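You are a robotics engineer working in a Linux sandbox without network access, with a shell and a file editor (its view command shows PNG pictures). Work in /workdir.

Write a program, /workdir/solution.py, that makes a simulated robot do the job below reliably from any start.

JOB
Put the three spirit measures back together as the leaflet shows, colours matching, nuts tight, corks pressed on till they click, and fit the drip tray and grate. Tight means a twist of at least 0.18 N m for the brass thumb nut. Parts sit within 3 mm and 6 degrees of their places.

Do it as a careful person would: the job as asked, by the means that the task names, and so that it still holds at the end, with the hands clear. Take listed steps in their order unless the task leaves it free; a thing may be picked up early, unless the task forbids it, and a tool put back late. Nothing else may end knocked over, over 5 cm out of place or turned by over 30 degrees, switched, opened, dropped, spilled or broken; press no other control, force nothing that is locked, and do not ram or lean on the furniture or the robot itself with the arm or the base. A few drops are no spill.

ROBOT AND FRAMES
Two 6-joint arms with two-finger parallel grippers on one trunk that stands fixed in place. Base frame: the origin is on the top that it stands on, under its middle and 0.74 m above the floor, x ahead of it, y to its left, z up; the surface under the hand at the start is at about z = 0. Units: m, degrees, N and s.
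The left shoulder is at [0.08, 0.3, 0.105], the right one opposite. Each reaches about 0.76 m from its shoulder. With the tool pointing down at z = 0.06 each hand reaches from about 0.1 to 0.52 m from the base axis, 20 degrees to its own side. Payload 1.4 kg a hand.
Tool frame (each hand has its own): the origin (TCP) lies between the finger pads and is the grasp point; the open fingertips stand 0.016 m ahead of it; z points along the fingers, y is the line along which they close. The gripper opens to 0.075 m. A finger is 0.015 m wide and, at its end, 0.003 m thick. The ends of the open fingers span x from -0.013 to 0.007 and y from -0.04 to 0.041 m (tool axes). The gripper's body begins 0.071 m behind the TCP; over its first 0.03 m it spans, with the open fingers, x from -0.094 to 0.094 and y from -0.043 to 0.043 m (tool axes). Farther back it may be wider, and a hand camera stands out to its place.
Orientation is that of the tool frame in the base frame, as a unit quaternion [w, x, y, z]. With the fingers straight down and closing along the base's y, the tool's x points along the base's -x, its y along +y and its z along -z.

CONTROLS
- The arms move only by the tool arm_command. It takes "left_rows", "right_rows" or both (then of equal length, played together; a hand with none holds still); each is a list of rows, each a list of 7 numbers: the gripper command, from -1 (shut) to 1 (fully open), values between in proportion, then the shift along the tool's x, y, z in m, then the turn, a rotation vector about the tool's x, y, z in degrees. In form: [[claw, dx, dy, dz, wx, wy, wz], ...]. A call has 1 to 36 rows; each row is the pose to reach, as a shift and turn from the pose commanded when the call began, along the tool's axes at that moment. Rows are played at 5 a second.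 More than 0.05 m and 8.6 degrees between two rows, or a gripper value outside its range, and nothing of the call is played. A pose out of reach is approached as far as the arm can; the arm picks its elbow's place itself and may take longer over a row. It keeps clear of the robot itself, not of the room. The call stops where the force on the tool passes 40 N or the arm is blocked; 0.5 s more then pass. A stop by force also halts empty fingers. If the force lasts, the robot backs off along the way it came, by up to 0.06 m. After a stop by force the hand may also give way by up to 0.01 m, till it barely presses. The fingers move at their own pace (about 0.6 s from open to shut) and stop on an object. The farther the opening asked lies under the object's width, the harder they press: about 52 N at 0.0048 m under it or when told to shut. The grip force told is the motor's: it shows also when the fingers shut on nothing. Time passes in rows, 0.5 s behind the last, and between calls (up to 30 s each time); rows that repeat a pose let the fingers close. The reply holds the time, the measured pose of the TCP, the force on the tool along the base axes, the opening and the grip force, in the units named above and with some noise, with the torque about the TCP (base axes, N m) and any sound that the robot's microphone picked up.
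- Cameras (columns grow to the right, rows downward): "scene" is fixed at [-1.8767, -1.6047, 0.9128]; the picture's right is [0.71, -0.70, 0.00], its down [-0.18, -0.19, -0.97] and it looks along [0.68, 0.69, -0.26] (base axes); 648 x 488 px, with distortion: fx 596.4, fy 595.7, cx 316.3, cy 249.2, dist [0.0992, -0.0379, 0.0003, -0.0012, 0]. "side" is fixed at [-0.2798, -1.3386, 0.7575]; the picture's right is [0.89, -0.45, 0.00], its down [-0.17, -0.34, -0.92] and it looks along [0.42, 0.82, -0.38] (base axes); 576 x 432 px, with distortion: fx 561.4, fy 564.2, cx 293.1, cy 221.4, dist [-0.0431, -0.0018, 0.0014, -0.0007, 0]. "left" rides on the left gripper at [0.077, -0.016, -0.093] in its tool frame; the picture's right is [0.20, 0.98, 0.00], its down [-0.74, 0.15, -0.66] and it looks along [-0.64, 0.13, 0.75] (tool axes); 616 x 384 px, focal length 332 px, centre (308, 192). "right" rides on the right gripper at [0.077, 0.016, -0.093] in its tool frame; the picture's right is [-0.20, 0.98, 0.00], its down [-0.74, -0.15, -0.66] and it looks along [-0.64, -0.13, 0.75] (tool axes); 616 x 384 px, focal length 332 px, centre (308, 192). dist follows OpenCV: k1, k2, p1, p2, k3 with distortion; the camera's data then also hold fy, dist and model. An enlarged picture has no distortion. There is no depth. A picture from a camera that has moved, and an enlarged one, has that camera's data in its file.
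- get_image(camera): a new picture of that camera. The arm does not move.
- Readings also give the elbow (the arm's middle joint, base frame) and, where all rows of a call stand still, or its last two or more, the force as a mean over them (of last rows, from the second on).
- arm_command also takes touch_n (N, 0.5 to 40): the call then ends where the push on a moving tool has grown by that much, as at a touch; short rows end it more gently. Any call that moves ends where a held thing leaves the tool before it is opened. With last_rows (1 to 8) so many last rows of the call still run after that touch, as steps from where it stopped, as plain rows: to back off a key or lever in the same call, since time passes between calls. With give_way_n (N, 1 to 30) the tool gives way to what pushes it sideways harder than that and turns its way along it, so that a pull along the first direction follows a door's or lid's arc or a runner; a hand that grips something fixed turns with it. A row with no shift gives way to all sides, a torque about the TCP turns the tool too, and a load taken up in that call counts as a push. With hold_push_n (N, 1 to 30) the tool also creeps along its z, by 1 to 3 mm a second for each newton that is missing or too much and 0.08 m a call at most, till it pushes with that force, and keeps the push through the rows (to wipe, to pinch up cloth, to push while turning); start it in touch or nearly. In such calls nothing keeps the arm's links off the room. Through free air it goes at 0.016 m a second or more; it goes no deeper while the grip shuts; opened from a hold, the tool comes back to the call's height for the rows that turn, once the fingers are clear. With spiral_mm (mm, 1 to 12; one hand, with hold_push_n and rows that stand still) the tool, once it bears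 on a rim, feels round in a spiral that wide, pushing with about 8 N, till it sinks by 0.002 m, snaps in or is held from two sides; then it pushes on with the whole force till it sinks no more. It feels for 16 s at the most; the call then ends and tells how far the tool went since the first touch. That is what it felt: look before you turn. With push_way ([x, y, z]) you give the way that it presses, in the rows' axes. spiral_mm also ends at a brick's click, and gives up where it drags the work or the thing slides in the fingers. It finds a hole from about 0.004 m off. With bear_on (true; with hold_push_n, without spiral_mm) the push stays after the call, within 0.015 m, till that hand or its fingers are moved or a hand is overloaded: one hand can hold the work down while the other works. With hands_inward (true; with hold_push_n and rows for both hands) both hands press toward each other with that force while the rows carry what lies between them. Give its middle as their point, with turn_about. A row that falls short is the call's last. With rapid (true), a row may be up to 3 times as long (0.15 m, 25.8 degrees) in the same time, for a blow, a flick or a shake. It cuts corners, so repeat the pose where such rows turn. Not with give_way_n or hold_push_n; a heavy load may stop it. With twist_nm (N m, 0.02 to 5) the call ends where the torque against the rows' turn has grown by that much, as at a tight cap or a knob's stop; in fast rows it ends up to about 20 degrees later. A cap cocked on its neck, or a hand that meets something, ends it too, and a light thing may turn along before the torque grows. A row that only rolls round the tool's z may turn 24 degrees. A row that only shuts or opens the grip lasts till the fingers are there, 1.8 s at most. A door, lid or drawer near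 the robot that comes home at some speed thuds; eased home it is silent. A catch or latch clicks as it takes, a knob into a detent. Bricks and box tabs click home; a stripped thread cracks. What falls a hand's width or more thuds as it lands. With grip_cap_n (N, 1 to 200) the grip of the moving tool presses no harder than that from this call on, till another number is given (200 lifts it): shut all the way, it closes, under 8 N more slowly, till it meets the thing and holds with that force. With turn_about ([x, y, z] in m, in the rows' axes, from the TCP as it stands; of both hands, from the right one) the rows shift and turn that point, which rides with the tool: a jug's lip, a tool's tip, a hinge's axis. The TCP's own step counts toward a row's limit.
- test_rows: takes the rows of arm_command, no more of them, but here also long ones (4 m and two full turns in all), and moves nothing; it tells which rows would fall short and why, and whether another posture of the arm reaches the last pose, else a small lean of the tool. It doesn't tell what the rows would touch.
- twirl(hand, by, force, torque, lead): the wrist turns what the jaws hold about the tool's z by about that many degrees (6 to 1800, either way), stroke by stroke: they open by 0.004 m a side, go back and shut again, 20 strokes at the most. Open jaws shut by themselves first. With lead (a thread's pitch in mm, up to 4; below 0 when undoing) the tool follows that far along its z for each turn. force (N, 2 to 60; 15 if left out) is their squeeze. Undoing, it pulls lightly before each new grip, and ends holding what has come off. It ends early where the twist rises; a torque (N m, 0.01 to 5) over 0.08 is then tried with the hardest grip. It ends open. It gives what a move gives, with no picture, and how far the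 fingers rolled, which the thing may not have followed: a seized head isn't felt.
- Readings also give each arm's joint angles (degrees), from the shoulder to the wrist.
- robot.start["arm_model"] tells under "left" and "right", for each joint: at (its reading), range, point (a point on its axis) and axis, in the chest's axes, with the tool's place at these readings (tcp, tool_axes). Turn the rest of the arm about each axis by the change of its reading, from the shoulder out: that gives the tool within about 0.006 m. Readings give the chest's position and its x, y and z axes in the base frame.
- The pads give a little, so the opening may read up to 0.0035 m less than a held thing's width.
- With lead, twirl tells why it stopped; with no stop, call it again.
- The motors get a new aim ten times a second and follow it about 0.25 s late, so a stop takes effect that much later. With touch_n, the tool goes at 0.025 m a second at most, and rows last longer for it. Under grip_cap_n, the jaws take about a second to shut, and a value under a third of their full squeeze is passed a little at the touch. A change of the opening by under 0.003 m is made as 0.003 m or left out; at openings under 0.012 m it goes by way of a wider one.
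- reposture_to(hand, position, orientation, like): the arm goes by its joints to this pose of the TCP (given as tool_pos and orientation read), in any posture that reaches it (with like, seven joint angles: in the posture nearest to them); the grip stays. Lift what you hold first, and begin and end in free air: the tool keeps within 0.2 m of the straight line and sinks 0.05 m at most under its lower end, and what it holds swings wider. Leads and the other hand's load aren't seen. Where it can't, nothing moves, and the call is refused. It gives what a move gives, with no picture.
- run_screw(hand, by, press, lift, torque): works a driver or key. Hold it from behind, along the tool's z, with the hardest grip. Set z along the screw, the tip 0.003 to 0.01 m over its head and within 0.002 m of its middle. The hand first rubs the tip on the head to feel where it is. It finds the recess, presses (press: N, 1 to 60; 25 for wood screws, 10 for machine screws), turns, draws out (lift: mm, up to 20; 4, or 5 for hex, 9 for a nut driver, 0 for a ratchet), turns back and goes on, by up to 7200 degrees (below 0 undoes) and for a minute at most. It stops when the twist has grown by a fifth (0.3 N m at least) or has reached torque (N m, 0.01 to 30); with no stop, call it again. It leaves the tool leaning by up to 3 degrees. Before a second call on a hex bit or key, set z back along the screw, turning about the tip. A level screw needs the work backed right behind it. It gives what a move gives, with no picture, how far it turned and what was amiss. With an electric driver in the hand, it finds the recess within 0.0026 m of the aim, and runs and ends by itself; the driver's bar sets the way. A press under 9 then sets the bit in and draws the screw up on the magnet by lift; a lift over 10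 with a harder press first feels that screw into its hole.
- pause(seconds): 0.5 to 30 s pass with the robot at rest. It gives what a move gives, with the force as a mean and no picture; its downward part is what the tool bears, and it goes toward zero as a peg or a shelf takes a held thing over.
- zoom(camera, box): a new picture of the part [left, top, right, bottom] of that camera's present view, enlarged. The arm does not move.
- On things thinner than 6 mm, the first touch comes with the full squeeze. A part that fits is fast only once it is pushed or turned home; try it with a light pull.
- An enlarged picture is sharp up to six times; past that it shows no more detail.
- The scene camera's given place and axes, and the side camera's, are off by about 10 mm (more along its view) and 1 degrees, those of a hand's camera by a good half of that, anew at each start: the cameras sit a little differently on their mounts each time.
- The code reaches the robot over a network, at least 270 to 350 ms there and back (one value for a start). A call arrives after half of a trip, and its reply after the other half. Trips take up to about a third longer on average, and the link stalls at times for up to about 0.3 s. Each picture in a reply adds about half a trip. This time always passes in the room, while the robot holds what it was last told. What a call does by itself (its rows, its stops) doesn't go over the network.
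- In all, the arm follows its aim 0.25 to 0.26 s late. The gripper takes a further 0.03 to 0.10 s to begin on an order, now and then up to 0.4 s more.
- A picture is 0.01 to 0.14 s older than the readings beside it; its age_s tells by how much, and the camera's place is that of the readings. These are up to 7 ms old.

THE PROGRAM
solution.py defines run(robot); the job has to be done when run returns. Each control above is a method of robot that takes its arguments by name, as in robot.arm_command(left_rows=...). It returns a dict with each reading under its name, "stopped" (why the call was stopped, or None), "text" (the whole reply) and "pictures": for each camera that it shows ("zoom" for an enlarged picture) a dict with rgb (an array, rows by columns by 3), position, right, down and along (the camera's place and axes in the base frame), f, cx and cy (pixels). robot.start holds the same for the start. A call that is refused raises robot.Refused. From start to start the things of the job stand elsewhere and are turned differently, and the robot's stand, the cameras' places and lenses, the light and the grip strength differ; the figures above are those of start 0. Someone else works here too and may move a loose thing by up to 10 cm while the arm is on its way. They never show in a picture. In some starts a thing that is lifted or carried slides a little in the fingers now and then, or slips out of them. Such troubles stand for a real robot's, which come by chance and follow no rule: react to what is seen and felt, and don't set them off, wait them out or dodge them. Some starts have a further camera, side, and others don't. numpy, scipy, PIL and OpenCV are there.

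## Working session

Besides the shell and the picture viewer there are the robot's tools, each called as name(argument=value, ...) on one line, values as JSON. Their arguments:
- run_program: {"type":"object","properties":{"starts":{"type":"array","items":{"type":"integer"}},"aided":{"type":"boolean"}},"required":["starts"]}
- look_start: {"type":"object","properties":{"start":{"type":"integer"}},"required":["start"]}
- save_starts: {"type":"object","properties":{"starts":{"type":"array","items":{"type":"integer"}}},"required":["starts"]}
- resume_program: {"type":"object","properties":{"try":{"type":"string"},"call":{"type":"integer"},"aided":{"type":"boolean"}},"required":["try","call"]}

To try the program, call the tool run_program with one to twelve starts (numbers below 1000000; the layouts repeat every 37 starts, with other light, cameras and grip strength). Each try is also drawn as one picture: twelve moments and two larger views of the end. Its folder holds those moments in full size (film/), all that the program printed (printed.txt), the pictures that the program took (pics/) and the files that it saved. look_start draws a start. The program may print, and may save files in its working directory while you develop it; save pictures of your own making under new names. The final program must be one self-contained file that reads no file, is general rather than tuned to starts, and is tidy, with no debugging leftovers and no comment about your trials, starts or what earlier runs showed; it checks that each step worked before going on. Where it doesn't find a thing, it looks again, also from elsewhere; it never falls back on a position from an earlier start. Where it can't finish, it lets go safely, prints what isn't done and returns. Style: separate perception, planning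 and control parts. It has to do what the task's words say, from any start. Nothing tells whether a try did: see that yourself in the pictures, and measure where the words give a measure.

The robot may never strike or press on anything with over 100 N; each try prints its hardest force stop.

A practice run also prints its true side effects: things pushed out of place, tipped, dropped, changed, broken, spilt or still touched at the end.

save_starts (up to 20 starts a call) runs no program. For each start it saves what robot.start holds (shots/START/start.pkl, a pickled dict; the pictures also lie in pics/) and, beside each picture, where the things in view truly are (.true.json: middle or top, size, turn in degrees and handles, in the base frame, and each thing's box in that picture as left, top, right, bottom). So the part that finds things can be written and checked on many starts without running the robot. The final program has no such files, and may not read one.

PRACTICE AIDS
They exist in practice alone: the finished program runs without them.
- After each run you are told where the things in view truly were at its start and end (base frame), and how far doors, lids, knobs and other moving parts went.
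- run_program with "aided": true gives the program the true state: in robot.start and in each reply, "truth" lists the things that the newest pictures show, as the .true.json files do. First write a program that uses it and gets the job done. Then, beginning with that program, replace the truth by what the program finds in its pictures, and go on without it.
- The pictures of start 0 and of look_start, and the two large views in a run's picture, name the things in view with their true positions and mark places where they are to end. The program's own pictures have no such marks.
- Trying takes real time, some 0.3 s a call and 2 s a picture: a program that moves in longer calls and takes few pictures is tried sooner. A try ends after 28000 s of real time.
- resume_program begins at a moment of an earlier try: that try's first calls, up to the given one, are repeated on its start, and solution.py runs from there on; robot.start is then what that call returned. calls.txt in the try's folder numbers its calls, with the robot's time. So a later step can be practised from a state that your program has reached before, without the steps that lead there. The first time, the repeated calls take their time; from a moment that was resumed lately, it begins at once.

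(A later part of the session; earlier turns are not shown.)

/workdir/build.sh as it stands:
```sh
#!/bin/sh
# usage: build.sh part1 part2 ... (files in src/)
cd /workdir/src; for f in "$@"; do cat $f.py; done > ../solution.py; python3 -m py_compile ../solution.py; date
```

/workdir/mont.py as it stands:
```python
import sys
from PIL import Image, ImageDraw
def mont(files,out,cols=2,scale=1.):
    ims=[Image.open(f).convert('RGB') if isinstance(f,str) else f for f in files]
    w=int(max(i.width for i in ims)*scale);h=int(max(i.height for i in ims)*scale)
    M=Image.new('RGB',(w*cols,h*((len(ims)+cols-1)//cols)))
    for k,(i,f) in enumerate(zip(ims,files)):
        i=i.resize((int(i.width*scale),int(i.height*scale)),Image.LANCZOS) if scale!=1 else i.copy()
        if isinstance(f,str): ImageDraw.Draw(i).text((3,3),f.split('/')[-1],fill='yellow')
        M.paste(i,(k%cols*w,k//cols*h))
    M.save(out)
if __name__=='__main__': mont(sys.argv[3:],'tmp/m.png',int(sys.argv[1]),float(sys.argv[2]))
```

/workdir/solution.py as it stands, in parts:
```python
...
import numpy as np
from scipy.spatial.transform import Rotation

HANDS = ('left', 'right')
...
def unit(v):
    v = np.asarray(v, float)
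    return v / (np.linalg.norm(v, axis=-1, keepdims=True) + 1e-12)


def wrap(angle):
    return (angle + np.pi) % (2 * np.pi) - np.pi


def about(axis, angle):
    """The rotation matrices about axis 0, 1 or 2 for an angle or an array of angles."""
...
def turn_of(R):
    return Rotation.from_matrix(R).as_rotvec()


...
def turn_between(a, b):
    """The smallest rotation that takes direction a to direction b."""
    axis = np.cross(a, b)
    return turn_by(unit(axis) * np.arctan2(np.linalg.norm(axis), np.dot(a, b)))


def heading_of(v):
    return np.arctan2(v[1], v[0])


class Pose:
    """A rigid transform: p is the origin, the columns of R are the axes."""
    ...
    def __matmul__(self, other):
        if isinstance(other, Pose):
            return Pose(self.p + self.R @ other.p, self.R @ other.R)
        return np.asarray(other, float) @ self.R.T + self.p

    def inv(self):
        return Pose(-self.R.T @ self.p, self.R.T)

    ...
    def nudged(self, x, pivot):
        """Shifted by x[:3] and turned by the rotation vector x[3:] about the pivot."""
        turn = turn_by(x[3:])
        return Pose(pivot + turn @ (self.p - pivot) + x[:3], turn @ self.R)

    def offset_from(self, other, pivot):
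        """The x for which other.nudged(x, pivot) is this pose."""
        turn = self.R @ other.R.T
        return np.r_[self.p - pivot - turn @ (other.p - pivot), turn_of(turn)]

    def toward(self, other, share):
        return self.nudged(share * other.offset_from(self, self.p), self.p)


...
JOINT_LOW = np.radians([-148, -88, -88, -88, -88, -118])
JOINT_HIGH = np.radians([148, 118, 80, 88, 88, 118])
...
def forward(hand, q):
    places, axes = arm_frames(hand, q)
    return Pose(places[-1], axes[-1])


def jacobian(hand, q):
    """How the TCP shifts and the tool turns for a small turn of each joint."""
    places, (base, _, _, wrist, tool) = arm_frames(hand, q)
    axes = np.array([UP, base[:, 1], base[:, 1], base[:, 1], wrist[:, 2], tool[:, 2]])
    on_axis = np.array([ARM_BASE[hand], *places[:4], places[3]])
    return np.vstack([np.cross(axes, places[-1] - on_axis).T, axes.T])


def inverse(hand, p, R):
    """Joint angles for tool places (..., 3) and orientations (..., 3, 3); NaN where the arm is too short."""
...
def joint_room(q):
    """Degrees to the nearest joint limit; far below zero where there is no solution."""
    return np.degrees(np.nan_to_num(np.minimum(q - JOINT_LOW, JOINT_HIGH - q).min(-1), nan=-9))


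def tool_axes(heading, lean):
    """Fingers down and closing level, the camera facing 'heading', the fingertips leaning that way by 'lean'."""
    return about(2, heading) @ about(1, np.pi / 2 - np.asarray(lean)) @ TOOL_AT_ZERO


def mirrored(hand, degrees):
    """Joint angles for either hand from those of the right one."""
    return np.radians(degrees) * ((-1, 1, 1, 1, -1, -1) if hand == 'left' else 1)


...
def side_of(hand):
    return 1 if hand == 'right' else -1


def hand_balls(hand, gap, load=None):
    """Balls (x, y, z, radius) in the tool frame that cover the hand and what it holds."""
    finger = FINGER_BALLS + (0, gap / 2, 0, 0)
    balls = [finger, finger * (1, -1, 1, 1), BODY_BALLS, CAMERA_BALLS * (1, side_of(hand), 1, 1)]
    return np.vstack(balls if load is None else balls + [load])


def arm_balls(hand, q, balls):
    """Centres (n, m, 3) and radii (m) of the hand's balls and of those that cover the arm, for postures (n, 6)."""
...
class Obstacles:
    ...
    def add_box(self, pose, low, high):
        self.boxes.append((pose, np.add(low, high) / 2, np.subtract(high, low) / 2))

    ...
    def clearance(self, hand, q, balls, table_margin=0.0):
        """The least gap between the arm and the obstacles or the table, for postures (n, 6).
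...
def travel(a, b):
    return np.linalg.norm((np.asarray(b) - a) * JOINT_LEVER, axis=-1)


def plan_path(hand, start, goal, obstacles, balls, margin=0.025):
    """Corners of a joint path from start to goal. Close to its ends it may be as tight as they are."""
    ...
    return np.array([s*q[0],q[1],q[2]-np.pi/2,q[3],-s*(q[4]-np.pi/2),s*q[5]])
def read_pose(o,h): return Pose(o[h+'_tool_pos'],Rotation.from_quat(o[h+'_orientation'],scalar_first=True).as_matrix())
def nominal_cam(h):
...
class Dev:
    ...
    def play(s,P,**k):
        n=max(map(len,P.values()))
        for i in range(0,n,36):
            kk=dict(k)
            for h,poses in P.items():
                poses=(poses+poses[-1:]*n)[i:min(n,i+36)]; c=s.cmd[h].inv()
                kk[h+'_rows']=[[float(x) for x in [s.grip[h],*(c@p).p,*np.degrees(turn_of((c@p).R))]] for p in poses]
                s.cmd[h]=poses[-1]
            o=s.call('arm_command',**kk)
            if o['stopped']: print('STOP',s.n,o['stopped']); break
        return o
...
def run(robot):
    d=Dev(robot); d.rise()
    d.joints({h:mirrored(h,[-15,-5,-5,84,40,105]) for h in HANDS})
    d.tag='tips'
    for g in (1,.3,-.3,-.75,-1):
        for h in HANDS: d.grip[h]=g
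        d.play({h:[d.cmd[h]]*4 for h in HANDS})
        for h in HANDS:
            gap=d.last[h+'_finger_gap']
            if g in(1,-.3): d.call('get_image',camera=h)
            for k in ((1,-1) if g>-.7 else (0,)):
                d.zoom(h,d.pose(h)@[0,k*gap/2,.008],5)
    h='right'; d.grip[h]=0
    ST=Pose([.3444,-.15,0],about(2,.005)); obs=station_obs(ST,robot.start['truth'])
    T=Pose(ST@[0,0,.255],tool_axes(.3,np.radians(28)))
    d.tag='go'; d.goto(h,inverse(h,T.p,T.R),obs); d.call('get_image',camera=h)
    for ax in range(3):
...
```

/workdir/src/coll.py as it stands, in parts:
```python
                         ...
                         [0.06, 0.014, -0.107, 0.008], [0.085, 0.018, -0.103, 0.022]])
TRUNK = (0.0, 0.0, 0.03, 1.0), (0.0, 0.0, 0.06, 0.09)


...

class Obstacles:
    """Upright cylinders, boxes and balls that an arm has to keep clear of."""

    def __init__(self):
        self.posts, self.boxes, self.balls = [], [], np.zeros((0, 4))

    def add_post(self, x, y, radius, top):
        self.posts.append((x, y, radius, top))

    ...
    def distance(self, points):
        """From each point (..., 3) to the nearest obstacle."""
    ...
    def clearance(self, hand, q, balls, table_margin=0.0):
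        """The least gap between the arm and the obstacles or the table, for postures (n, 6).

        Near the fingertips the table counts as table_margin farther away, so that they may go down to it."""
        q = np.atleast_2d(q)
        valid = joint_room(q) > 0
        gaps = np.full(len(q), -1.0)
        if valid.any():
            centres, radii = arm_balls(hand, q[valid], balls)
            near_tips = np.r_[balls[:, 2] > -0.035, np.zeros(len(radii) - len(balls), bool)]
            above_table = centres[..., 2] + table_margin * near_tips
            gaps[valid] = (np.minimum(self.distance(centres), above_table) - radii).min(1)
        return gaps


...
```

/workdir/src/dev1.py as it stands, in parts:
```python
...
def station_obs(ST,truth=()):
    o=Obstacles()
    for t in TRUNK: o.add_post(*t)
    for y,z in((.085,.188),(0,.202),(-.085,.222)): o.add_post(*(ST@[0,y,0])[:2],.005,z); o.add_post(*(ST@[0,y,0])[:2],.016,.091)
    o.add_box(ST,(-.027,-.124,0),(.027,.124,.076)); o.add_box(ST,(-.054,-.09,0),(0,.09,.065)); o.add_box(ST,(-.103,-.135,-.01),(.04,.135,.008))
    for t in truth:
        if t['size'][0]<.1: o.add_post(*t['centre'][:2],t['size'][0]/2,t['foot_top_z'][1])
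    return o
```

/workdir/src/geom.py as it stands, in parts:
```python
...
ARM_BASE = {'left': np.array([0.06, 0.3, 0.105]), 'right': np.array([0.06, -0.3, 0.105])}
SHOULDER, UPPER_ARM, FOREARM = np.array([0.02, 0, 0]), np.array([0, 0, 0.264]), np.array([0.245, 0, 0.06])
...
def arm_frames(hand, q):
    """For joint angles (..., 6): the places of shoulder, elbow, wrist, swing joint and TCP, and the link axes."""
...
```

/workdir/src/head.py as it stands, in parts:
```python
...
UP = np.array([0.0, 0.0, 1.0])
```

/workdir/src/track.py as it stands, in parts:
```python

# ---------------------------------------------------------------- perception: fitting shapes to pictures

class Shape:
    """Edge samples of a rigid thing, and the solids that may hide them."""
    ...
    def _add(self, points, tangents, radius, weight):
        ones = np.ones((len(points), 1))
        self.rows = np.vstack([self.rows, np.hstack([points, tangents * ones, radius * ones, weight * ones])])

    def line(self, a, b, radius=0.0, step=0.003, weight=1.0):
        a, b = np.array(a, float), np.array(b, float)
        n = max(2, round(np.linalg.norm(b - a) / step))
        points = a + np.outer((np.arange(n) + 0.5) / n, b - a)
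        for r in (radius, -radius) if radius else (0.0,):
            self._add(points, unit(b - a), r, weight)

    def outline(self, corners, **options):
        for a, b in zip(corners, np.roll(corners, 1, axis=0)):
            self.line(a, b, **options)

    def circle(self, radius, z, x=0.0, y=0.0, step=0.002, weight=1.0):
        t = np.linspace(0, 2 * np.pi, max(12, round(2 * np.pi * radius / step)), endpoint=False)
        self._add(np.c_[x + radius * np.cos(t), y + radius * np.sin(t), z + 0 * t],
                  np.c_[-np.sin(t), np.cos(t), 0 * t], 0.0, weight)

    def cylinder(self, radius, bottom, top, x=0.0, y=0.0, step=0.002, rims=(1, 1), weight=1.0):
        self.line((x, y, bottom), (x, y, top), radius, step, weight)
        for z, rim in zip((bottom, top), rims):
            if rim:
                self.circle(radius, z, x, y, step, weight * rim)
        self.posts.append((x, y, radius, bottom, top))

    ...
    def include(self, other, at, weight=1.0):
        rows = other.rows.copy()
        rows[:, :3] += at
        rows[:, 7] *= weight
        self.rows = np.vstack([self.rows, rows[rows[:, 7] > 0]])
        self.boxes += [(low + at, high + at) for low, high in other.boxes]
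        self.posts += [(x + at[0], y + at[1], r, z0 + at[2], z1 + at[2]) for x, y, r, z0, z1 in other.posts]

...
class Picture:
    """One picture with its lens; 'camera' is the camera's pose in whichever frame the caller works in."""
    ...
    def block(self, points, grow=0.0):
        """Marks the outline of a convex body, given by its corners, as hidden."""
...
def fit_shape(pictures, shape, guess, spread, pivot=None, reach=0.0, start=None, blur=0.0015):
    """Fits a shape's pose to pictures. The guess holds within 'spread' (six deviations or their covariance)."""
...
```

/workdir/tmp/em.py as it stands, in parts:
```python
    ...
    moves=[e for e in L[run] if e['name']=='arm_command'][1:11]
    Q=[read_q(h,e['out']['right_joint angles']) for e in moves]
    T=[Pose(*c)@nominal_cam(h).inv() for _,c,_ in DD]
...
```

View /workdir/tmp/m.png

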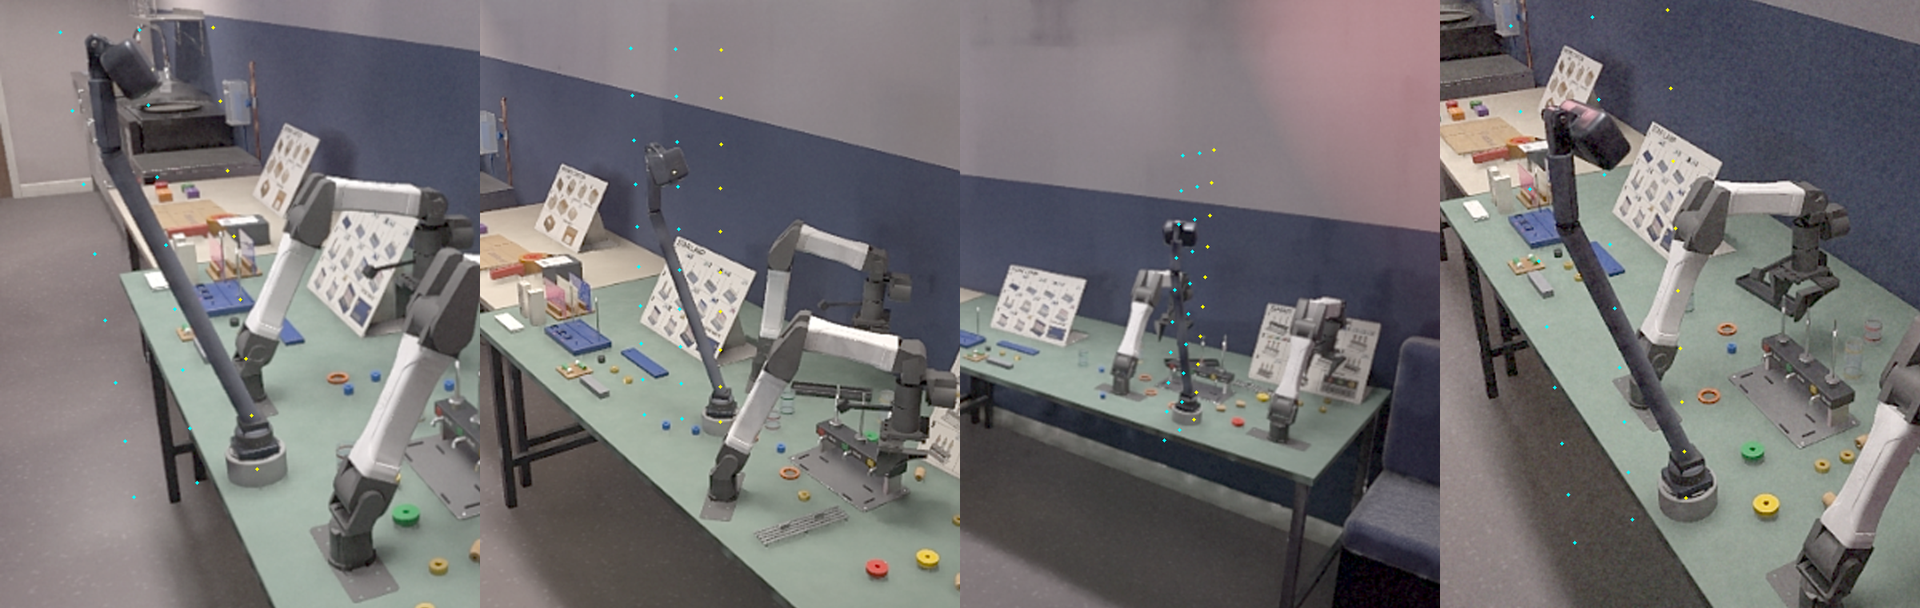

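```bash
cd /workdir && python3 -c "
import pickle;p,_=pickle.load(open('tmp/st.pkl','rb'));print({k:round(float(v)*1000,2) for k,v in p.items()})"
python3 - <<'E'
s=open('/workdir/src/coll.py').read()
s=s.replace("TRUNK = (0.0, 0.0, 0.03, 1.0), (0.0, 0.0, 0.06, 0.09)\n","""TRUNK_POSTS = [(0.0, 0.0, 0.049, 0.042), (0.0, 0.0, 0.041, 0.1)]
TRUNK_BALLS = np.array([[-0.37 * z, 0.0, 0.1 + z, 0.026] for z in np.arange(0, 0.45, 0.025)] + [[-0.13, 0.0, 0.63, 0.1]])
ARM_RADIUS = 0.044          # of the base column and the upper arm, as the hand has to respect them
""")
s=s.replace('''            gaps[valid] = (np.minimum(self.distance(centres), above_table) - radii).min(1)
''','''            gaps[valid] = np.minimum((np.minimum(self.distance(centres), above_table) - radii).min(1),
                                     own_clearance(hand, q[valid], centres[:, :len(balls)], balls[:, 3]))
''')
s=s.replace('''class Obstacles:''','''def own_clearance(hand, q, centres, radii):
    """The least gap between the hand's balls and the arm's own base column and upper arm."""
    places, axes = arm_frames(hand, q)
    along, rel = axes[1][:, None, :, 2], centres - places[0][:, None]
    upper = np.linalg.norm(rel - along * (rel * along).sum(-1, keepdims=True).clip(0, UPPER_ARM[2]), axis=-1)
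    rel = centres - ARM_BASE[hand]
    column = np.linalg.norm(rel - UP * rel[..., 2:].clip(None, 0), axis=-1)
    return (np.minimum(upper, column) - radii).min(1) - ARM_RADIUS


class Obstacles:''')
s=s.replace('''        self.posts, self.boxes, self.balls = [], [], np.zeros((0, 4))''','''        self.posts, self.boxes, self.balls = list(TRUNK_POSTS), [], TRUNK_BALLS''')
open('/workdir/src/coll.py','w').write(s)
s=open('/workdir/src/dev1.py').read()
s=s.replace("    for t in TRUNK: o.add_post(*t)\n","")
open('/workdir/src/dev1.py','w').write(s)
E
cd /workdir; python3 mont.py 3 1 runs/008_start0/c0105.png runs/008_start0/c0111.png runs/008_start0/c0072.png runs/008_start37/c0084.png runs/008_start37/c0090.png runs/008_start37/c0117.png
```

```text
{'px0': -102.06, 'px1': 39.08, 'py': 134.23, 'pz': 4.05, 'bx': 27.64, 'by': 124.35, 'bz0': 51.83, 'bz1': 76.37, 'br': 1.59, 'sr': 15.24, 'sz': 89.53, 'sr2': 13.38, 'sz2': 92.77, 'rr': 3.97, 'pr': 2.79, 'pr2': 1.99, 'ch': 1.29, 'zr': 187.74, 'zg': 201.73, 'zy': 221.68, 'pl': 23.0, 'tl': 24.5, 't2': 34.55, 'tr': 3.94, 'ty': 19.01, 'tw': 8.22, 'tz': 63.78, 'th': 7.45, 'tx': 28.19, 'ex': -69.7, 'ey': 113.02, 'fx': -100.32, 'fy': 75.0, 'rx': -39.25, 'ry': 75.0, 'rl': 14.0, 'rw': 1.7, 'rz': 8.07, 'spz': 59.68, 'spr': 3.92}
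```

```bash
cd /workdir && python3 - <<'E'
s=open('src/track.py').read()
s=s.replace('''    def line(self, a, b, radius=0.0, step=0.003, weight=1.0):
        a, b = np.array(a, float), np.array(b, float)
        n = max(2, round(np.linalg.norm(b - a) / step))
        points = a + np.outer((np.arange(n) + 0.5) / n, b - a)
        for r in (radius, -radius) if radius else (0.0,):
            self._add(points, unit(b - a), r, weight)
''','''    def line(self, a, b, radius=0.0, step=0.003, weight=1.0, taper=0.0):
        a, b = np.array(a, float), np.array(b, float)
        n = max(2, round(np.linalg.norm(b - a) / step))
        share = (np.arange(n)[:, None] + 0.5) / n
        for side in (1, -1) if radius else (0,):
            self._add(a + share * (b - a), unit(b - a), side * (radius + taper * share), weight)
''')
open('src/track.py','w').write(s)
E
cat > src/things.py <<'E'


# ---------------------------------------------------------------- the things of the job
# Station frame: the origin is on the table under the green rod, x points to the back, y to the red rod.

COLOURS = ('red', 'green', 'yellow')
ROD_Y = {'red': 0.085, 'green': 0.0, 'yellow': -0.085}
ROD_TOP = {'red': 0.1877, 'green': 0.2017, 'yellow': 0.2217}
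PIN_LENGTH, THREAD_LENGTH = 0.0245, 0.01
PLATE_LOW, PLATE_HIGH = (-0.102, -0.1342, 0.0), (0.039, 0.1342, 0.004)
BEAM_LOW, BEAM_HIGH = (-0.0276, -0.1243, 0.0518), (0.0276, 0.1243, 0.0764)
SEAT_RADIUS, SEAT_TOP = 0.01524, 0.0928
RIB_TOP, TRAY_X = 0.0081, -0.0698


def rod_shape(colour):
    top = ROD_TOP[colour]
    thread = top - PIN_LENGTH - THREAD_LENGTH
    shape = Shape()
    shape.cylinder(SEAT_RADIUS, BEAM_HIGH[2], 0.0895, rims=(0.5, 1))
    shape.circle(0.0134, SEAT_TOP)
    shape.posts.append((0, 0, 0.0134, 0.0895, SEAT_TOP))
    shape.cylinder(0.00397, SEAT_TOP, thread, rims=(0, 0), step=0.0025)
    shape.cylinder(0.00394, thread, top - PIN_LENGTH, rims=(0, 0), weight=0.5)
    shape.cylinder(0.0028, top - 0.023, top - 0.0013, rims=(0, 0.5), step=0.0015)
    shape.circle(0.002, top)
    return shape


def base_shape():
    """The station with nothing on it."""
    shape = Shape()
    shape.box(PLATE_LOW, PLATE_HIGH, weight=0)
    (front, right, _), (back, left, top) = PLATE_LOW, PLATE_HIGH
    for x in (front, back):
        shape.line((x, right + 0.008, top), (x, left - 0.008, top), step=0.006)
    shape.box(BEAM_LOW, BEAM_HIGH, rounding=0.0016, step=0.004)
    for side in (1, -1):
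        shape.line((front + 0.008, side * left, top), (back - 0.008, side * left, top), step=0.004)
        shape.box((-0.02, side * 0.11 - 0.008, 0), (0.02, side * 0.11 + 0.008, BEAM_LOW[2]), weight=0)
        for x, y, half in ((TRAY_X, 0.113, (0.014, 0.0017)), (-0.1003, 0.075, (0.0017, 0.014)),
                           (-0.0393, 0.075, (0.0017, 0.014))):
            middle = np.array([x, side * y])
            shape.box((*middle - half, top), (*middle + half, RIB_TOP), step=0.0042)
    for colour, y in ROD_Y.items():
        shape.include(rod_shape(colour), np.array([0, y, 0]))
        shape.outline([(-0.0282, y + 0.019 + i * 0.0082, 0.0638 + j * 0.00745)
                       for i, j in ((1, 1), (1, -1), (-1, -1), (-1, 1))])
        shape.line((-0.028, y, 0.0597), (-0.046, y, 0.0597), 0.0039)
        shape.box((-0.052, y - 0.003, 0.045), (-0.027, y + 0.003, 0.063), weight=0)
    return shape


# Fingers, in the tool frame, with y counted outward from the pad.
FINGER_EDGES = np.array([
    [[3.3, 0, 16], [-7.4, 0, 16.1]], [[-7.4, 0, 16.1], [-23.7, 0, -2.1]], [[3.3, 0, 16], [3.6, 2.2, 16.5]],
    [[3.6, 3.1, 15.6], [3.8, 7.7, -11.3]], [[3.8, 7.7, -11.3], [2.3, 13.1, -22.6]]]) / 1000
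FINGER_HULLS = [np.array(corners) / 1000 for corners in (
    [[3.5, 0, 16.5], [-7.5, 0, 16.5], [3.6, 3.2, 16.5], [-7.5, 3.2, 16.5],
     [3.8, 0, -11], [3.8, 7.8, -11], [-32, 0, -11], [-32, 7.8, -11]],
    [[3.8, 0, -11], [3.8, 7.8, -11], [-32, 0, -11], [-32, 7.8, -11],
     [3.8, 2, -70], [3.8, 25, -70], [0, 27, -48], [-85, 2, -70], [-85, 25, -70]])]
PALM_HULL = np.array(list(itertools.product((0.007, -0.094), (0.045, -0.045), (-0.068, -0.1))))
FULL_OPENING = 0.075


def fingers_shape(gap):
    shape = Shape()
    for side in (1, -1):
        for a, b in (FINGER_EDGES + (0, gap / 2, 0)) * (1, side, 1):
            shape.line(a, b, step=0.0015)
    return shape


def nominal_mount(hand):
    """The hand camera's pose in the tool frame, as built."""
    side = side_of(hand)
    right, along = unit([-0.2022 * side, 0.9793, 0]), unit([-0.6428, -0.1327 * side, 0.7545])
    return Pose((0.0775, 0.016 * side, -0.0935), np.c_[right, np.cross(along, right), along])
E
cat > src/calib.py <<'E'


# ---------------------------------------------------------------- perception: where the hands truly are

def gravity_torques(hand, q):
    """Roughly what the arm's weight puts on each joint (N m)."""
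    (shoulder, elbow, wrist, swing, tcp), axes = arm_frames(hand, q)
    masses = [((shoulder + elbow) / 2, 1.3), ((elbow + wrist) / 2, 1.3), (swing + axes[3] @ (0, 0, 0.04), 0.4),
              (tcp + axes[4] @ (-0.04, 0, -0.115), 0.9)]
    pitch = axes[0][:, 1]
    joints = [(shoulder, pitch, 0), (elbow, pitch, 1), (wrist, pitch, 2), (swing, axes[3][:, 2], 3),
              (swing, axes[4][:, 2], 3)]
    return np.array([0.0] + [9.81 * np.cross(UP, sum(m * (c - place) for c, m in masses[first:])) @ axis
                             for place, axis, first in joints])


class Calibration:
    """A Kalman filter for the station's place and for how the links stray from the joint readings.

    Each joint has an offset, a give under gravity, a play, and a part that holds for the present posture only."""

    LOCAL = np.radians([0.2, 0.25, 0.25, 0.35, 0.35, 0.35])
    SPREAD = np.r_[np.radians([1, 1, 1, 2.5, 2.5, 2.5, 0, 0.15, 0.15, 0.7, 0.7, 0.7, 0, 0, 0, 0.3, 0.3, 0.3]), LOCAL]
    FIT_NOISE = np.diag([0.00015] * 3 + [0.001] * 3) ** 2

    def __init__(self):
        size = len(self.SPREAD)
        self.slots = {hand: 3 + size * i + np.arange(size) for i, hand in enumerate(HANDS)}
        self.state = np.zeros(3 + 2 * size)
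        self.covariance = np.diag(np.r_[0.02, 0.02, 0.06, self.SPREAD, self.SPREAD] ** 2)
        self.mounts = {hand: nominal_mount(hand) for hand in HANDS}

    @property
    def station(self):
        return Pose((*self.state[:2], 0), about(2, self.state[2]))

    @staticmethod
    def terms(hand, q):
        load = gravity_torques(hand, q)
        return np.hstack([np.eye(6), np.diag(load), np.diag(np.tanh(load / 0.1)), np.eye(6)])

    def stray(self, hand, q):
        return self.terms(hand, q) @ self.state[self.slots[hand]]

    def tool(self, hand, reading):
        return forward(hand, reading + self.stray(hand, reading))

    def camera(self, hand, reading):
        return self.tool(hand, reading) @ self.mounts[hand]

    def moved(self, hand, distance):
        """The farther the hand has gone, the less of the last posture's own error is left."""
        local, kept = self.slots[hand][-6:], np.exp(-distance / 0.25)
        self.state[local] *= kept
        self.covariance[local] *= kept
        self.covariance[:, local] *= kept
        self.covariance[local, local] += (1 - kept ** 2) * self.LOCAL ** 2

    def apparent_shift(self, hand, reading, pivot):
        """How each entry of the state shifts and turns the station about the pivot, as this camera sees it."""
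        effect = np.zeros((6, len(self.state)))
        effect[0, 0] = effect[1, 1] = effect[5, 2] = 1
        effect[:3, 2] = np.cross(UP, pivot - self.station.p)
        joints = jacobian(hand, reading)
        joints[:3] += np.cross(joints[3:].T, pivot - forward(hand, reading).p).T
        effect[:, self.slots[hand]] = -joints @ self.terms(hand, reading)
        return effect

    def spread(self, hand, reading, pivot):
        effect = self.apparent_shift(hand, reading, pivot)
        return effect @ self.covariance @ effect.T + self.FIT_NOISE

    def learn(self, hand, reading, fit):
        """Takes in a fit of the station that was made with this filter's station as guess and its spread."""
        spread = self.spread(hand, reading, fit.pivot)
        gain = self.covariance @ self.apparent_shift(hand, reading, fit.pivot).T @ np.linalg.inv(spread)
        self.state += gain @ fit.pose.offset_from(self.station, fit.pivot)
        self.covariance -= gain @ (spread - np.linalg.inv(np.linalg.inv(spread) + fit.information)) @ gain.T


def fit_mount(hand, pictures):
    """Where the camera sits on the hand, from pictures of the open fingers that are set in the tool frame."""
    mount, shape = nominal_mount(hand), fingers_shape(FULL_OPENING)
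    spread = [0.005] * 3 + [0.004] * 3
    fits = [fit_shape(pictures, shape, Pose(), spread, mount.p, reach=0.014, start=Pose(mount.R[:, 2] * depth), blur=0.001)
            for depth in (-0.008, -0.004, 0.0, 0.004, 0.008)]
    best = max(fits, key=lambda fit: fit.support)
    return best.pose.inv() @ mount if best.support > 0.55 else None
E
cat > src/arm.py <<'E'


# ---------------------------------------------------------------- control: one arm

class Trouble(Exception):
    """A step that did not go as it should."""


ROW_TIME, ROW_SHIFT, ROW_TURN = 0.2, 0.044, np.radians(7.8)
DEAD_BAND = np.radians([0.25, 0.45, 0.45, 0.38, 0.27, 0.25])       # how far friction holds each joint back


def rows_along(hand, corners, pace=1.0):
    """Postures, one for each row, along a joint path; they start and end gently."""
    fine = np.vstack([np.linspace(a, b, 25)[:-1] for a, b in zip(corners, corners[1:])] + [corners[-1]])
    places, axes = arm_frames(hand, fine)
    turns = np.linalg.norm(turn_of(axes[-1][1:] @ axes[-1][:-1].swapaxes(1, 2)), axis=1)
    shifts = np.linalg.norm(np.diff(places[-1], axis=0), axis=1)
    joints = np.abs(np.diff(fine, axis=0)).max(1)
    done = np.r_[0, np.cumsum(np.max([shifts / ROW_SHIFT, turns / ROW_TURN, joints / 0.2], axis=0) / pace + 1e-9)]
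    count = int(done[-1] + 1.4) + 1
    steps = np.minimum(1, np.minimum(0.55 * np.arange(1, count + 1), 0.4 * np.arange(count, 0, -1)))
    return np.array([np.interp(np.cumsum(steps) / steps.sum() * done[-1], done, column) for column in fine.T]).T


class Arm:
    """An arm with its gripper and camera. Poses and postures are true ones, unless they are called readings."""

    def __init__(self, robot, hand, calibration):
        self.robot, self.hand, self.calibration = robot, hand, calibration
        self.opening, self.load = FULL_OPENING, None
        self.reply = robot.start
        self.commanded = self.read_pose()

    def read_pose(self):
        w, x, y, z = self.reply[self.hand + '_orientation']
        return Pose(self.reply[self.hand + '_tool_pos'], Rotation.from_quat([x, y, z, w]).as_matrix())

    @property
    def reading(self):
        """The joint readings, refined by the tool's place, which is read more finely."""
        yaw, shoulder, _, elbow, pitch, swing, roll = np.radians(self.reply[self.hand + '_joint angles'])
        side = side_of(self.hand)
        q = np.array([side * yaw, shoulder, elbow - np.pi / 2, pitch, side * (np.pi / 2 - swing), side * roll])
        return q + np.linalg.pinv(jacobian(self.hand, q)[:3], 0.05) @ (self.read_pose().p - forward(self.hand, q).p)

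    @property
    def posture(self):
        return self.reading + self.calibration.stray(self.hand, self.reading)

    @property
    def pose(self):
        return forward(self.hand, self.posture)

    @property
    def gap(self):
        return self.reply[self.hand + '_finger_gap']

    @property
    def balls(self):
        return hand_balls(self.hand, max(self.gap, self.opening), self.load)

    def reading_for(self, posture):
        return np.clip(posture - self.calibration.stray(self.hand, posture), JOINT_LOW, JOINT_HIGH)

    def posture_for(self, pose):
        posture = inverse(self.hand, pose.p, pose.R)
        if joint_room(posture) < -1:
            raise Trouble('the pose is out of reach')
        return posture

    def call(self, name, **arguments):
        before = self.reading
        self.reply = getattr(self.robot, name)(**arguments)
        self.calibration.moved(self.hand, travel(before, self.reading))
        return self.reply

    def fix_command(self):
        """Makes the commanded pose a known one. Only for free air."""
        self.commanded = self.read_pose()
        self.call('reposture_to', hand=self.hand, position=self.reply[self.hand + '_tool_pos'],
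                  orientation=self.reply[self.hand + '_orientation'], like=self.reply[self.hand + '_joint angles'])

    def play(self, poses, openings=None, **options):
        """Commands the poses, given as readings, row by row. Returns why it was stopped, or None."""
        openings = np.broadcast_to(self.opening if openings is None else openings, len(poses))
        for first in range(0, len(poses), 36):
            batch = [self.commanded.inv() @ pose for pose in poses[first:first + 36]]
            rows = [[2 * opening / FULL_OPENING - 1, *pose.p, *np.degrees(turn_of(pose.R))]
                    for pose, opening in zip(batch, openings[first:])]
            reply = self.call('arm_command', **{self.hand + '_rows': np.array(rows).tolist()}, **options)
            self.commanded, self.opening = poses[first + len(batch) - 1], openings[first + len(batch) - 1]
            why = reply['stopped'] or ('out of reach' if 'out of reach' in reply['text'] else None)
            if why:
                self.commanded = self.read_pose()
                return why
        return None

    def follow(self, corners, pace=1.0):
        start = inverse(self.hand, self.commanded.p, self.commanded.R)
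        start = start if joint_room(start) > -1 else self.reading
        corners = np.array([start] + [self.reading_for(q) for q in corners[1:]])
        why = self.play([forward(self.hand, q) for q in rows_along(self.hand, corners, pace)])
        if why:
            raise Trouble(f'the {self.hand} arm was held up: {why}')

    def go(self, posture, obstacles):
        path = plan_path(self.hand, self.posture, posture, obstacles, self.balls)
        if path is None:
            raise Trouble(f'the {self.hand} arm has no free way')
        self.follow(path)

    def trace(self, poses, **options):
        """Passes through the poses, one a row, with each joint commanded ahead by its friction."""
        postures = np.array([self.reading] + [self.reading_for(self.posture_for(pose)) for pose in poses])
        lead, commands = inverse(self.hand, self.commanded.p, self.commanded.R) - postures[0], []
        lead = np.clip(np.nan_to_num(lead), -DEAD_BAND, DEAD_BAND)
        for before, q in zip(postures, postures[1:]):
            lead = np.clip(lead + 4 * (q - before), -DEAD_BAND, DEAD_BAND)
            commands.append(forward(self.hand, np.clip(q + lead, JOINT_LOW, JOINT_HIGH)))
        return self.play(commands, **options)

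    def slide(self, goal, speed=0.06, **options):
        start = self.pose
        way = goal.offset_from(start, start.p)
        count = int(max(np.linalg.norm(way[:3]) / (speed * ROW_TIME), np.linalg.norm(way[3:]) / 0.08)) + 1
        shares = np.arange(1, count + 1) / count
        return self.trace([start.toward(goal, share) for share in np.r_[shares[:-1], 1 - 0.25 / count, 1]], **options)

    def settle(self, goal, tolerance=0.0007, tries=5):
        """Nudges the command until the tool rests at the goal; height counts half."""
        for _ in range(tries):
            miss = goal.offset_from(self.pose, self.pose.p)
            if np.linalg.norm(miss * (1, 1, 0.5, 0.03, 0.03, 0.03)) < tolerance:
                break
            self.play([self.commanded.nudged(0.85 * miss, self.commanded.p)])

    def set_opening(self, opening, **options):
        self.opening = float(np.clip(opening, 0, FULL_OPENING))
        self.play([self.commanded], **options)

    def picture(self, point=None, span=0.06):
        """A new picture; with a point, an enlarged one that shows 'span' metres from top to bottom around it."""
        if point is None:
            data = self.robot.get_image(camera=self.hand)['pictures'][self.hand]
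        else:
            lens = self.robot.start['pictures'][self.hand]
            size = np.array(lens['rgb'].shape[1::-1])
            local = self.calibration.camera(self.hand, self.reading).inv() @ point
            half = size / 2 * np.clip(span * lens['f'] / local[2] / size[1], 1 / 6, 1)
            middle = np.clip((lens['cx'], lens['cy']) + lens['f'] * local[:2] / local[2], half, size - half)
            box = np.r_[middle - half, middle + half].round().astype(int).tolist()
            data = self.robot.zoom(camera=self.hand, box=box)['pictures']['zoom']
        return self.framed(data)

    def framed(self, data):
        """The picture with its camera's true pose, and with the hand marked as hiding what lies behind it."""
        picture = Picture(data, self.calibration.mounts[self.hand])
        picture.hand, picture.reading = self.hand, self.reading
        for hull in FINGER_HULLS:
            for side in (1, -1):
                picture.block((hull + (0, self.gap / 2, 0)) * (1, side, 1), 0.0005)
        picture.block(PALM_HULL)
        picture.camera = self.calibration.camera(self.hand, self.reading)
        return picture
E
cat > src/log.py <<'E'


# ---- development only
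import pickle
np.set_printoptions(precision=4,suppress=True,linewidth=170)
class Logged:
    def __init__(s,r): s.r=r; s.start=r.start; s.Refused=r.Refused; s.log=[]; s.tag=None; s.truth=r.start.get('truth'); s.saved=0
    def save(s): pickle.dump(dict(start={k:v for k,v in s.start.items() if k!='pictures'},log=s.log),open('log.pkl','wb'))
    def __getattr__(s,name):
        def call(**k):
            try: o=getattr(s.r,name)(**k)
            except s.Refused as e:
                print('REFUSED',name,e); s.log.append(dict(name=name,args=k,tag=s.tag,refused=str(e))); s.save(); raise
            s.log.append(dict(name=name,args=k,tag=s.tag,out={a:b for a,b in o.items() if a!='pictures'},pics={a:{c:d for c,d in b.items() if c!='rgb'} for a,b in o.get('pictures',{}).items()}))
            if o.get('pictures'): s.truth=o.get('truth')
            ex=[l for l in o['text'].split('\n') if not l.startswith(('left_','right_','chest','time','taken','stops so far')) and 'allow a turn' not in l and l.strip()]
            if ex and not o.get('pictures'): print('   #%d'%len(s.log),' | '.join(ex)[:330])
            if len(s.log)%20==0: s.save()
            return o
        return call
_run=run
def run(robot):
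    r=Logged(robot)
    try: _run(r)
    finally: r.save()
E
cat > src/dev2.py <<'E'
def mm(v): return (np.asarray(v)*1000).round(1)
def rise(arm):
    p=arm.commanded.p
    arm.play([Pose([p[0]+.0006*t,p[1],max(z,p[2])],tool_axes(0,np.radians(t))) for z,t in((.135,1),(.16,6),(.185,11),(.21,16),(.235,22),(.26,28),(.285,34),(.31,40))])
    arm.fix_command()
def look_q(h,T,dist,az,el,obs,balls,pix=(0,-70),margin=.025,seed=0):
    rng=np.random.default_rng(seed); N=1500; cam=nominal_mount(h)
    a=np.radians(az+rng.normal(size=N)*10); e=np.radians(el+rng.normal(size=N)*5); d=dist*(1+rng.normal(size=N)*.08)
    v=np.c_[np.cos(a)*np.cos(e),np.sin(a)*np.cos(e),np.sin(e)]; C=T+v*d[:,None]
    Rc=about(2,a)@about(1,-np.pi/2-e)@about(2,rng.uniform(-np.pi,np.pi,N))@turn_between(unit([pix[0],pix[1],331.5]),UP)
    R=Rc@cam.R.T; q=inverse(h,C-R@cam.p,R)
    ok=(obs.clearance(h,q,balls)>margin)&(joint_room(q)>5)
    if not ok.any(): return None
    cost=np.hypot(wrap(a-np.radians(az)),e-np.radians(el))+abs(d/dist-1)+.1*np.abs(q[:,5]); cost[~ok]=9
    return q[np.nanargmin(cost)]
class Dev:
    "start-0 bench: known rough station place and truth for the parts"
    def __init__(s,robot):
        s.r=robot; s.cal=Calibration(); s.cal.state[:3]=(.3425,-.151,0); s.arms={h:Arm(robot,h,s.cal) for h in HANDS}; s.shape=base_shape()
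        s.things=list(robot.start['truth']); s.stack={}
        for h,a in s.arms.items():
            rise(a); a.follow([a.posture,mirrored(h,[-30,-5,-5,84,40,105])])
            p=[a.picture(a.pose@[0,0,0.005],.065)]
            for x in p: x.camera=nominal_mount(h); x.blocked[:]=0
            s.cal.mounts[h]=fit_mount(h,p); print(h,'mount',mm(s.cal.mounts[h].p-nominal_mount(h).p))
    def obs(s,h,skip=None):
        o=Obstacles(); ST=s.cal.station
        for c in COLOURS:
            x,y,_=ST@[0,ROD_Y[c],0]; o.add_post(x,y,.004,ROD_TOP[c]); o.add_post(x,y,*s.stack.get(c,(.016,.093)))
        o.add_box(ST,(-.028,-.125,0),(.028,.125,.077)); o.add_box(ST,(-.054,-.09,.04),(0,.09,.065)); o.add_box(ST,(-.103,-.135,-.01),(.04,.135,.008))
        for t in s.things:
            if t is skip: continue
            if t['size'][0]<.1: o.add_post(*t['centre'][:2],t['size'][0]/2,t['foot_top_z'][1])
            else: o.add_box(Pose(t['centre'],about(2,np.radians(t['yaw']))),-np.array(t['size'])/2,np.array(t['size'])/2)
        o.add_box(Pose([.52,-.47,0],about(1,.35)),(0,-.25,0),(.1,.25,.3)); o.add_box(Pose([.52,.57,0],about(1,.35)),(0,-.25,0),(.1,.25,.3)); o.add_box(Pose(),(.72,-1,0),(1,1,1))
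        a=s.arms['left' if h=='right' else 'right']; c,r=arm_balls(a.hand,a.posture[None],a.balls); o.balls=np.vstack([o.balls,np.c_[c[0],r]]); o.add_post(*ARM_BASE[a.hand][:2],.045,.15)
        return o
    def fix(s,a,pics,pivot=None,first=False):
        pivot=s.cal.station@[0,0,.12] if pivot is None else pivot; before=a.pose
        C=s.cal.spread(a.hand,a.reading,pivot); sig=np.sqrt(np.diag(C)[:3].max())
        f=fit_shape(pics[:1],s.shape,s.cal.station,C,pivot,reach=min(.04,3.5*sig+.002),blur=.005 if sig>.005 else .002)
        if len(pics)>1: f=fit_shape(pics,s.shape,s.cal.station,C,pivot,start=f.pose,blur=.001)
        x=f.pose.offset_from(s.cal.station,pivot); s.cal.learn(a.hand,a.reading,f)
        print('fix',a.hand,'sig',mm(sig),'shift',mm(x[:3]),np.degrees(x[3:]).round(2),'sup %.2f n %d'%(f.support,f.count))
        s.r.log[-1]['fix']=(a.hand,a.reading,f.pose.inv().__matmul__(pics[0].camera).__dict__,f.information,f.support)
        for p in pics: p.camera=s.cal.camera(a.hand,a.reading)
        return f
    def look(s,a,T,dist,az,el,**k):
        o=s.obs(a.hand); q=look_q(a.hand,np.array(T),dist,az,el,o,a.balls,**k)
        if q is None: print('no view',s.r.tag,dist,az,el); return False
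        a.go(q,o); return True
    def calibrate(s,h,views):
        a=s.arms[h]
        for az,el,dist in views:
            if s.look(a,s.cal.station@[0,0,.1],dist,az,el,pix=(0,-60),margin=.04): s.fix(a,[a.picture(),a.picture(s.cal.station@[0,0,.11],.2)])
        print(h,'station',mm(s.cal.state[:2]),np.degrees(s.cal.state[2]).round(2),np.degrees(s.cal.state[s.cal.slots[h]]).round(2))
    def thing(s,name,near=None):
        T=[t for t in s.things if name in t['name']]
        return T[0] if near is None else min(T,key=lambda t:np.linalg.norm(np.array(t['centre'][:2])-near))
E
cat > src/e3.py <<'E'
def run(robot):
    d=Dev(robot); robot.tag='cal'
    d.calibrate('right',((200,55,.3),(250,45,.3),(170,35,.28)))
    a=d.arms['right']
    def study(a,name,T,span,views):
        robot.tag=name; az=np.degrees(heading_of(ARM_BASE[a.hand]-T))
        for da,el,dist in views:
            if d.look(a,T,dist,az+da,el,margin=.02):
                a.picture(np.array(T),span); print(name,len(robot.log),'lag',np.degrees(inverse(a.hand,a.commanded.p,a.commanded.R)-a.reading).round(2))
    study(a,'nut',(.27,-.40,.006),.09,((0,60,.2),))
    study(a,'nut',d.thing('nut')['centre'],.045,((90,35,.18),(150,60,.2),(180,25,.2)))
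    study(a,'grate',d.thing('grate')['centre'],.16,((0,35,.22),(-50,50,.22),(30,80,.25)))
    study(a,'head',d.thing('red measure')['centre'],.06,((0,22,.2),(30,60,.2)))
    study(a,'gtube',d.thing('green-banded')['centre'],.1,((60,50,.22),))
    study(a,'rtube',d.thing('red-banded')['centre'],.09,((0,25,.2),(60,50,.2)))
    a.go(mirrored('right',[-40,-20,-5,84,0,0]),d.obs('right'))
    robot.tag='cal'; d.calibrate('left',((120,55,.35),(100,40,.35),(140,35,.33)))
    a=d.arms['left']
    study(a,'ytube',d.thing('yellow-banded')['centre'],.12,((0,20,.22),(-30,50,.22)))
    study(a,'cork',d.thing('cork')['centre'],.045,((-30,30,.2),(30,60,.2),(-60,80,.2)))
    study(a,'float',d.thing('float',(.435,.158))['centre'],.04,((0,25,.18),(20,60,.2)))
    study(a,'ring',d.thing('ring',(.247,.3))['centre'],.06,((0,35,.18),(40,60,.2)))
    study(a,'tray',d.thing('tray')['centre'],.17,((0,30,.22),(-30,55,.24),(20,45,.22)))
E
./build.sh head geom coll track things calib arm dev2 e3 log
cat > fake.py <<'E'
"kinematic stand-in for the robot, to catch slips before a real run"
import pickle,sys,os,json,numpy as np
ns={};exec(compile(open('/workdir/solution.py').read(),'/workdir/solution.py','exec'),ns)
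class Fake:
    class Refused(Exception): pass
    def __init__(s,start):
        s.start=pickle.load(open(f'/workdir/shots/{start}/start.pkl','rb'))
        s.start['truth']=json.load(open(f'/workdir/shots/{start}/pics/000_side.true.json'))['things']
        s.o={k:v for k,v in s.start.items() if k!='pictures'};s.o['text']='';s.t=0;s.pics=0
        s.T={h:ns['Pose'](s.o[h+'_tool_pos'],ns['Rotation'].from_quat(s.o[h+'_orientation'],scalar_first=True).as_matrix()) for h in('left','right')}
    def put(s,h,T):
        s.T[h]=T;s.o[h+'_tool_pos']=T.p;s.o[h+'_orientation']=ns['Rotation'].from_matrix(T.R).as_quat(scalar_first=True)
        q=np.degrees(ns['inverse'](h,T.p,T.R));k=ns['side_of'](h);s.o[h+'_joint angles']=[k*q[0],q[1],0,q[2]+90,q[3],90-k*q[4],k*q[5]]
    def arm_command(s,**k):
        for h in('left','right'):
            if h+'_rows' in k:
                r=np.array(k[h+'_rows']);assert np.isfinite(r).all() and len(r)<=36
                P=[ns['Pose']()]+[ns['Pose'](x[1:4],ns['turn_by'](np.radians(x[4:]))) for x in r]
                for a,b in zip(P,P[1:]):
                    x=b.offset_from(a,a.p);assert np.linalg.norm(x[:3])<.05 and np.degrees(np.linalg.norm(x[3:]))<8.6,x
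                s.put(h,s.T[h]@P[-1]);n=len(r);s.o[h+'_finger_gap']=(r[-1,0]+1)*.0375
        s.t+=n*.2+.8;return dict(s.o,pictures={})
    def reposture_to(s,**k): return dict(s.o,pictures={})
    def pause(s,**k): return dict(s.o,pictures={})
    def get_image(s,camera): s.pics+=1;return dict(text='',pictures={camera:s.start['pictures'][camera]})
    def zoom(s,camera,box): s.pics+=1;return dict(text='',pictures={'zoom':s.start['pictures'][camera]})
os.chdir('/workdir/tmp');f=Fake(sys.argv[1])
if len(sys.argv)>2: ns['Calibration'].learn=lambda *a:None
ns['run'](f);print(f.t,f.pics)
E
time python3 fake.py 0 x | tail -50
```

```text
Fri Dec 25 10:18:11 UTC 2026
left mount [ 5.1 -3.9  0.5]
right mount [ 2.6 -4.8  2.6]
fix right sig 24.2 shift [-6.  -5.6 -9.5] [0.13 2.02 0.37] sup 0.13 n 2290
fix right sig 22.3 shift [11.2  6.2 15.5] [ 1.59 -2.22  0.23] sup 0.14 n 2182
fix right sig 25.2 shift [ 23.4 -14.2  28.5] [-1.99 -6.04 -2.91] sup 0.14 n 2030
right station [ 342.5 -151. ] 0.0 [0. 0. 0. 0. 0. 0. 0. 0. 0. 0. 0. 0. 0. 0. 0. 0. 0. 0. 0. 0. 0. 0. 0. 0.]
nut 19 lag [ 0. -0. -0.  0.  0.  0.]
nut 21 lag [ 0. -0. -0.  0.  0.  0.]
nut 23 lag [ 0. -0.  0.  0.  0.  0.]
no view nut 0.2 319.68589983950267 25
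grate 25 lag [-0.  0. -0.  0.  0.  0.]
grate 27 lag [-0. -0. -0. -0.  0.  0.]
grate 29 lag [ 0.  0. -0.  0.  0.  0.]
head 31 lag [ 0.  0.  0. -0. -0.  0.]
head 33 lag [ 0. -0.  0. -0.  0.  0.]
gtube 35 lag [-0.  0. -0.  0.  0.  0.]
rtube 37 lag [-0.  0. -0. -0.  0. -0.]
rtube 39 lag [-0. -0. -0.  0. -0. -0.]
fix left sig 27.0 shift [13.4  6.3  2.9] [-0.16 -0.91  0.51] sup 0.05 n 2388
fix left sig 24.4 shift [  2.6  30.1 -23.1] [3.19 0.34 2.44] sup 0.06 n 2052
fix left sig 26.5 shift [11.6 11.  -0.5] [ 0.16 -1.03  0.24] sup 0.06 n 2246
left station [ 342.5 -151. ] 0.0 [0. 0. 0. 0. 0. 0. 0. 0. 0. 0. 0. 0. 0. 0. 0. 0. 0. 0. 0. 0. 0. 0. 0. 0.]
ytube 51 lag [ 0.  0. -0. -0.  0. -0.]
ytube 53 lag [ 0.  0. -0.  0. -0.  0.]
cork 55 lag [ 0.  0. -0.  0. -0.  0.]
cork 57 lag [ 0.  0. -0.  0. -0.  0.]
cork 59 lag [ 0.  0. -0.  0. -0.  0.]
float 61 lag [ 0.  0. -0.  0. -0. -0.]
float 63 lag [ 0.  0. -0.  0.  0. -0.]
no view ring 0.18 -179.08089521628577 35
ring 65 lag [ 0.  0. -0.  0. -0. -0.]
tray 67 lag [ 0.  0. -0.  0.  0. -0.]
tray 69 lag [ 0.  0. -0.  0.  0. -0.]
tray 71 lag [ 0.  0. -0.  0.  0. -0.]
116.39999999999999 36
real	0m5.901s
user	0m8.878s
sys	0m0.637s
```

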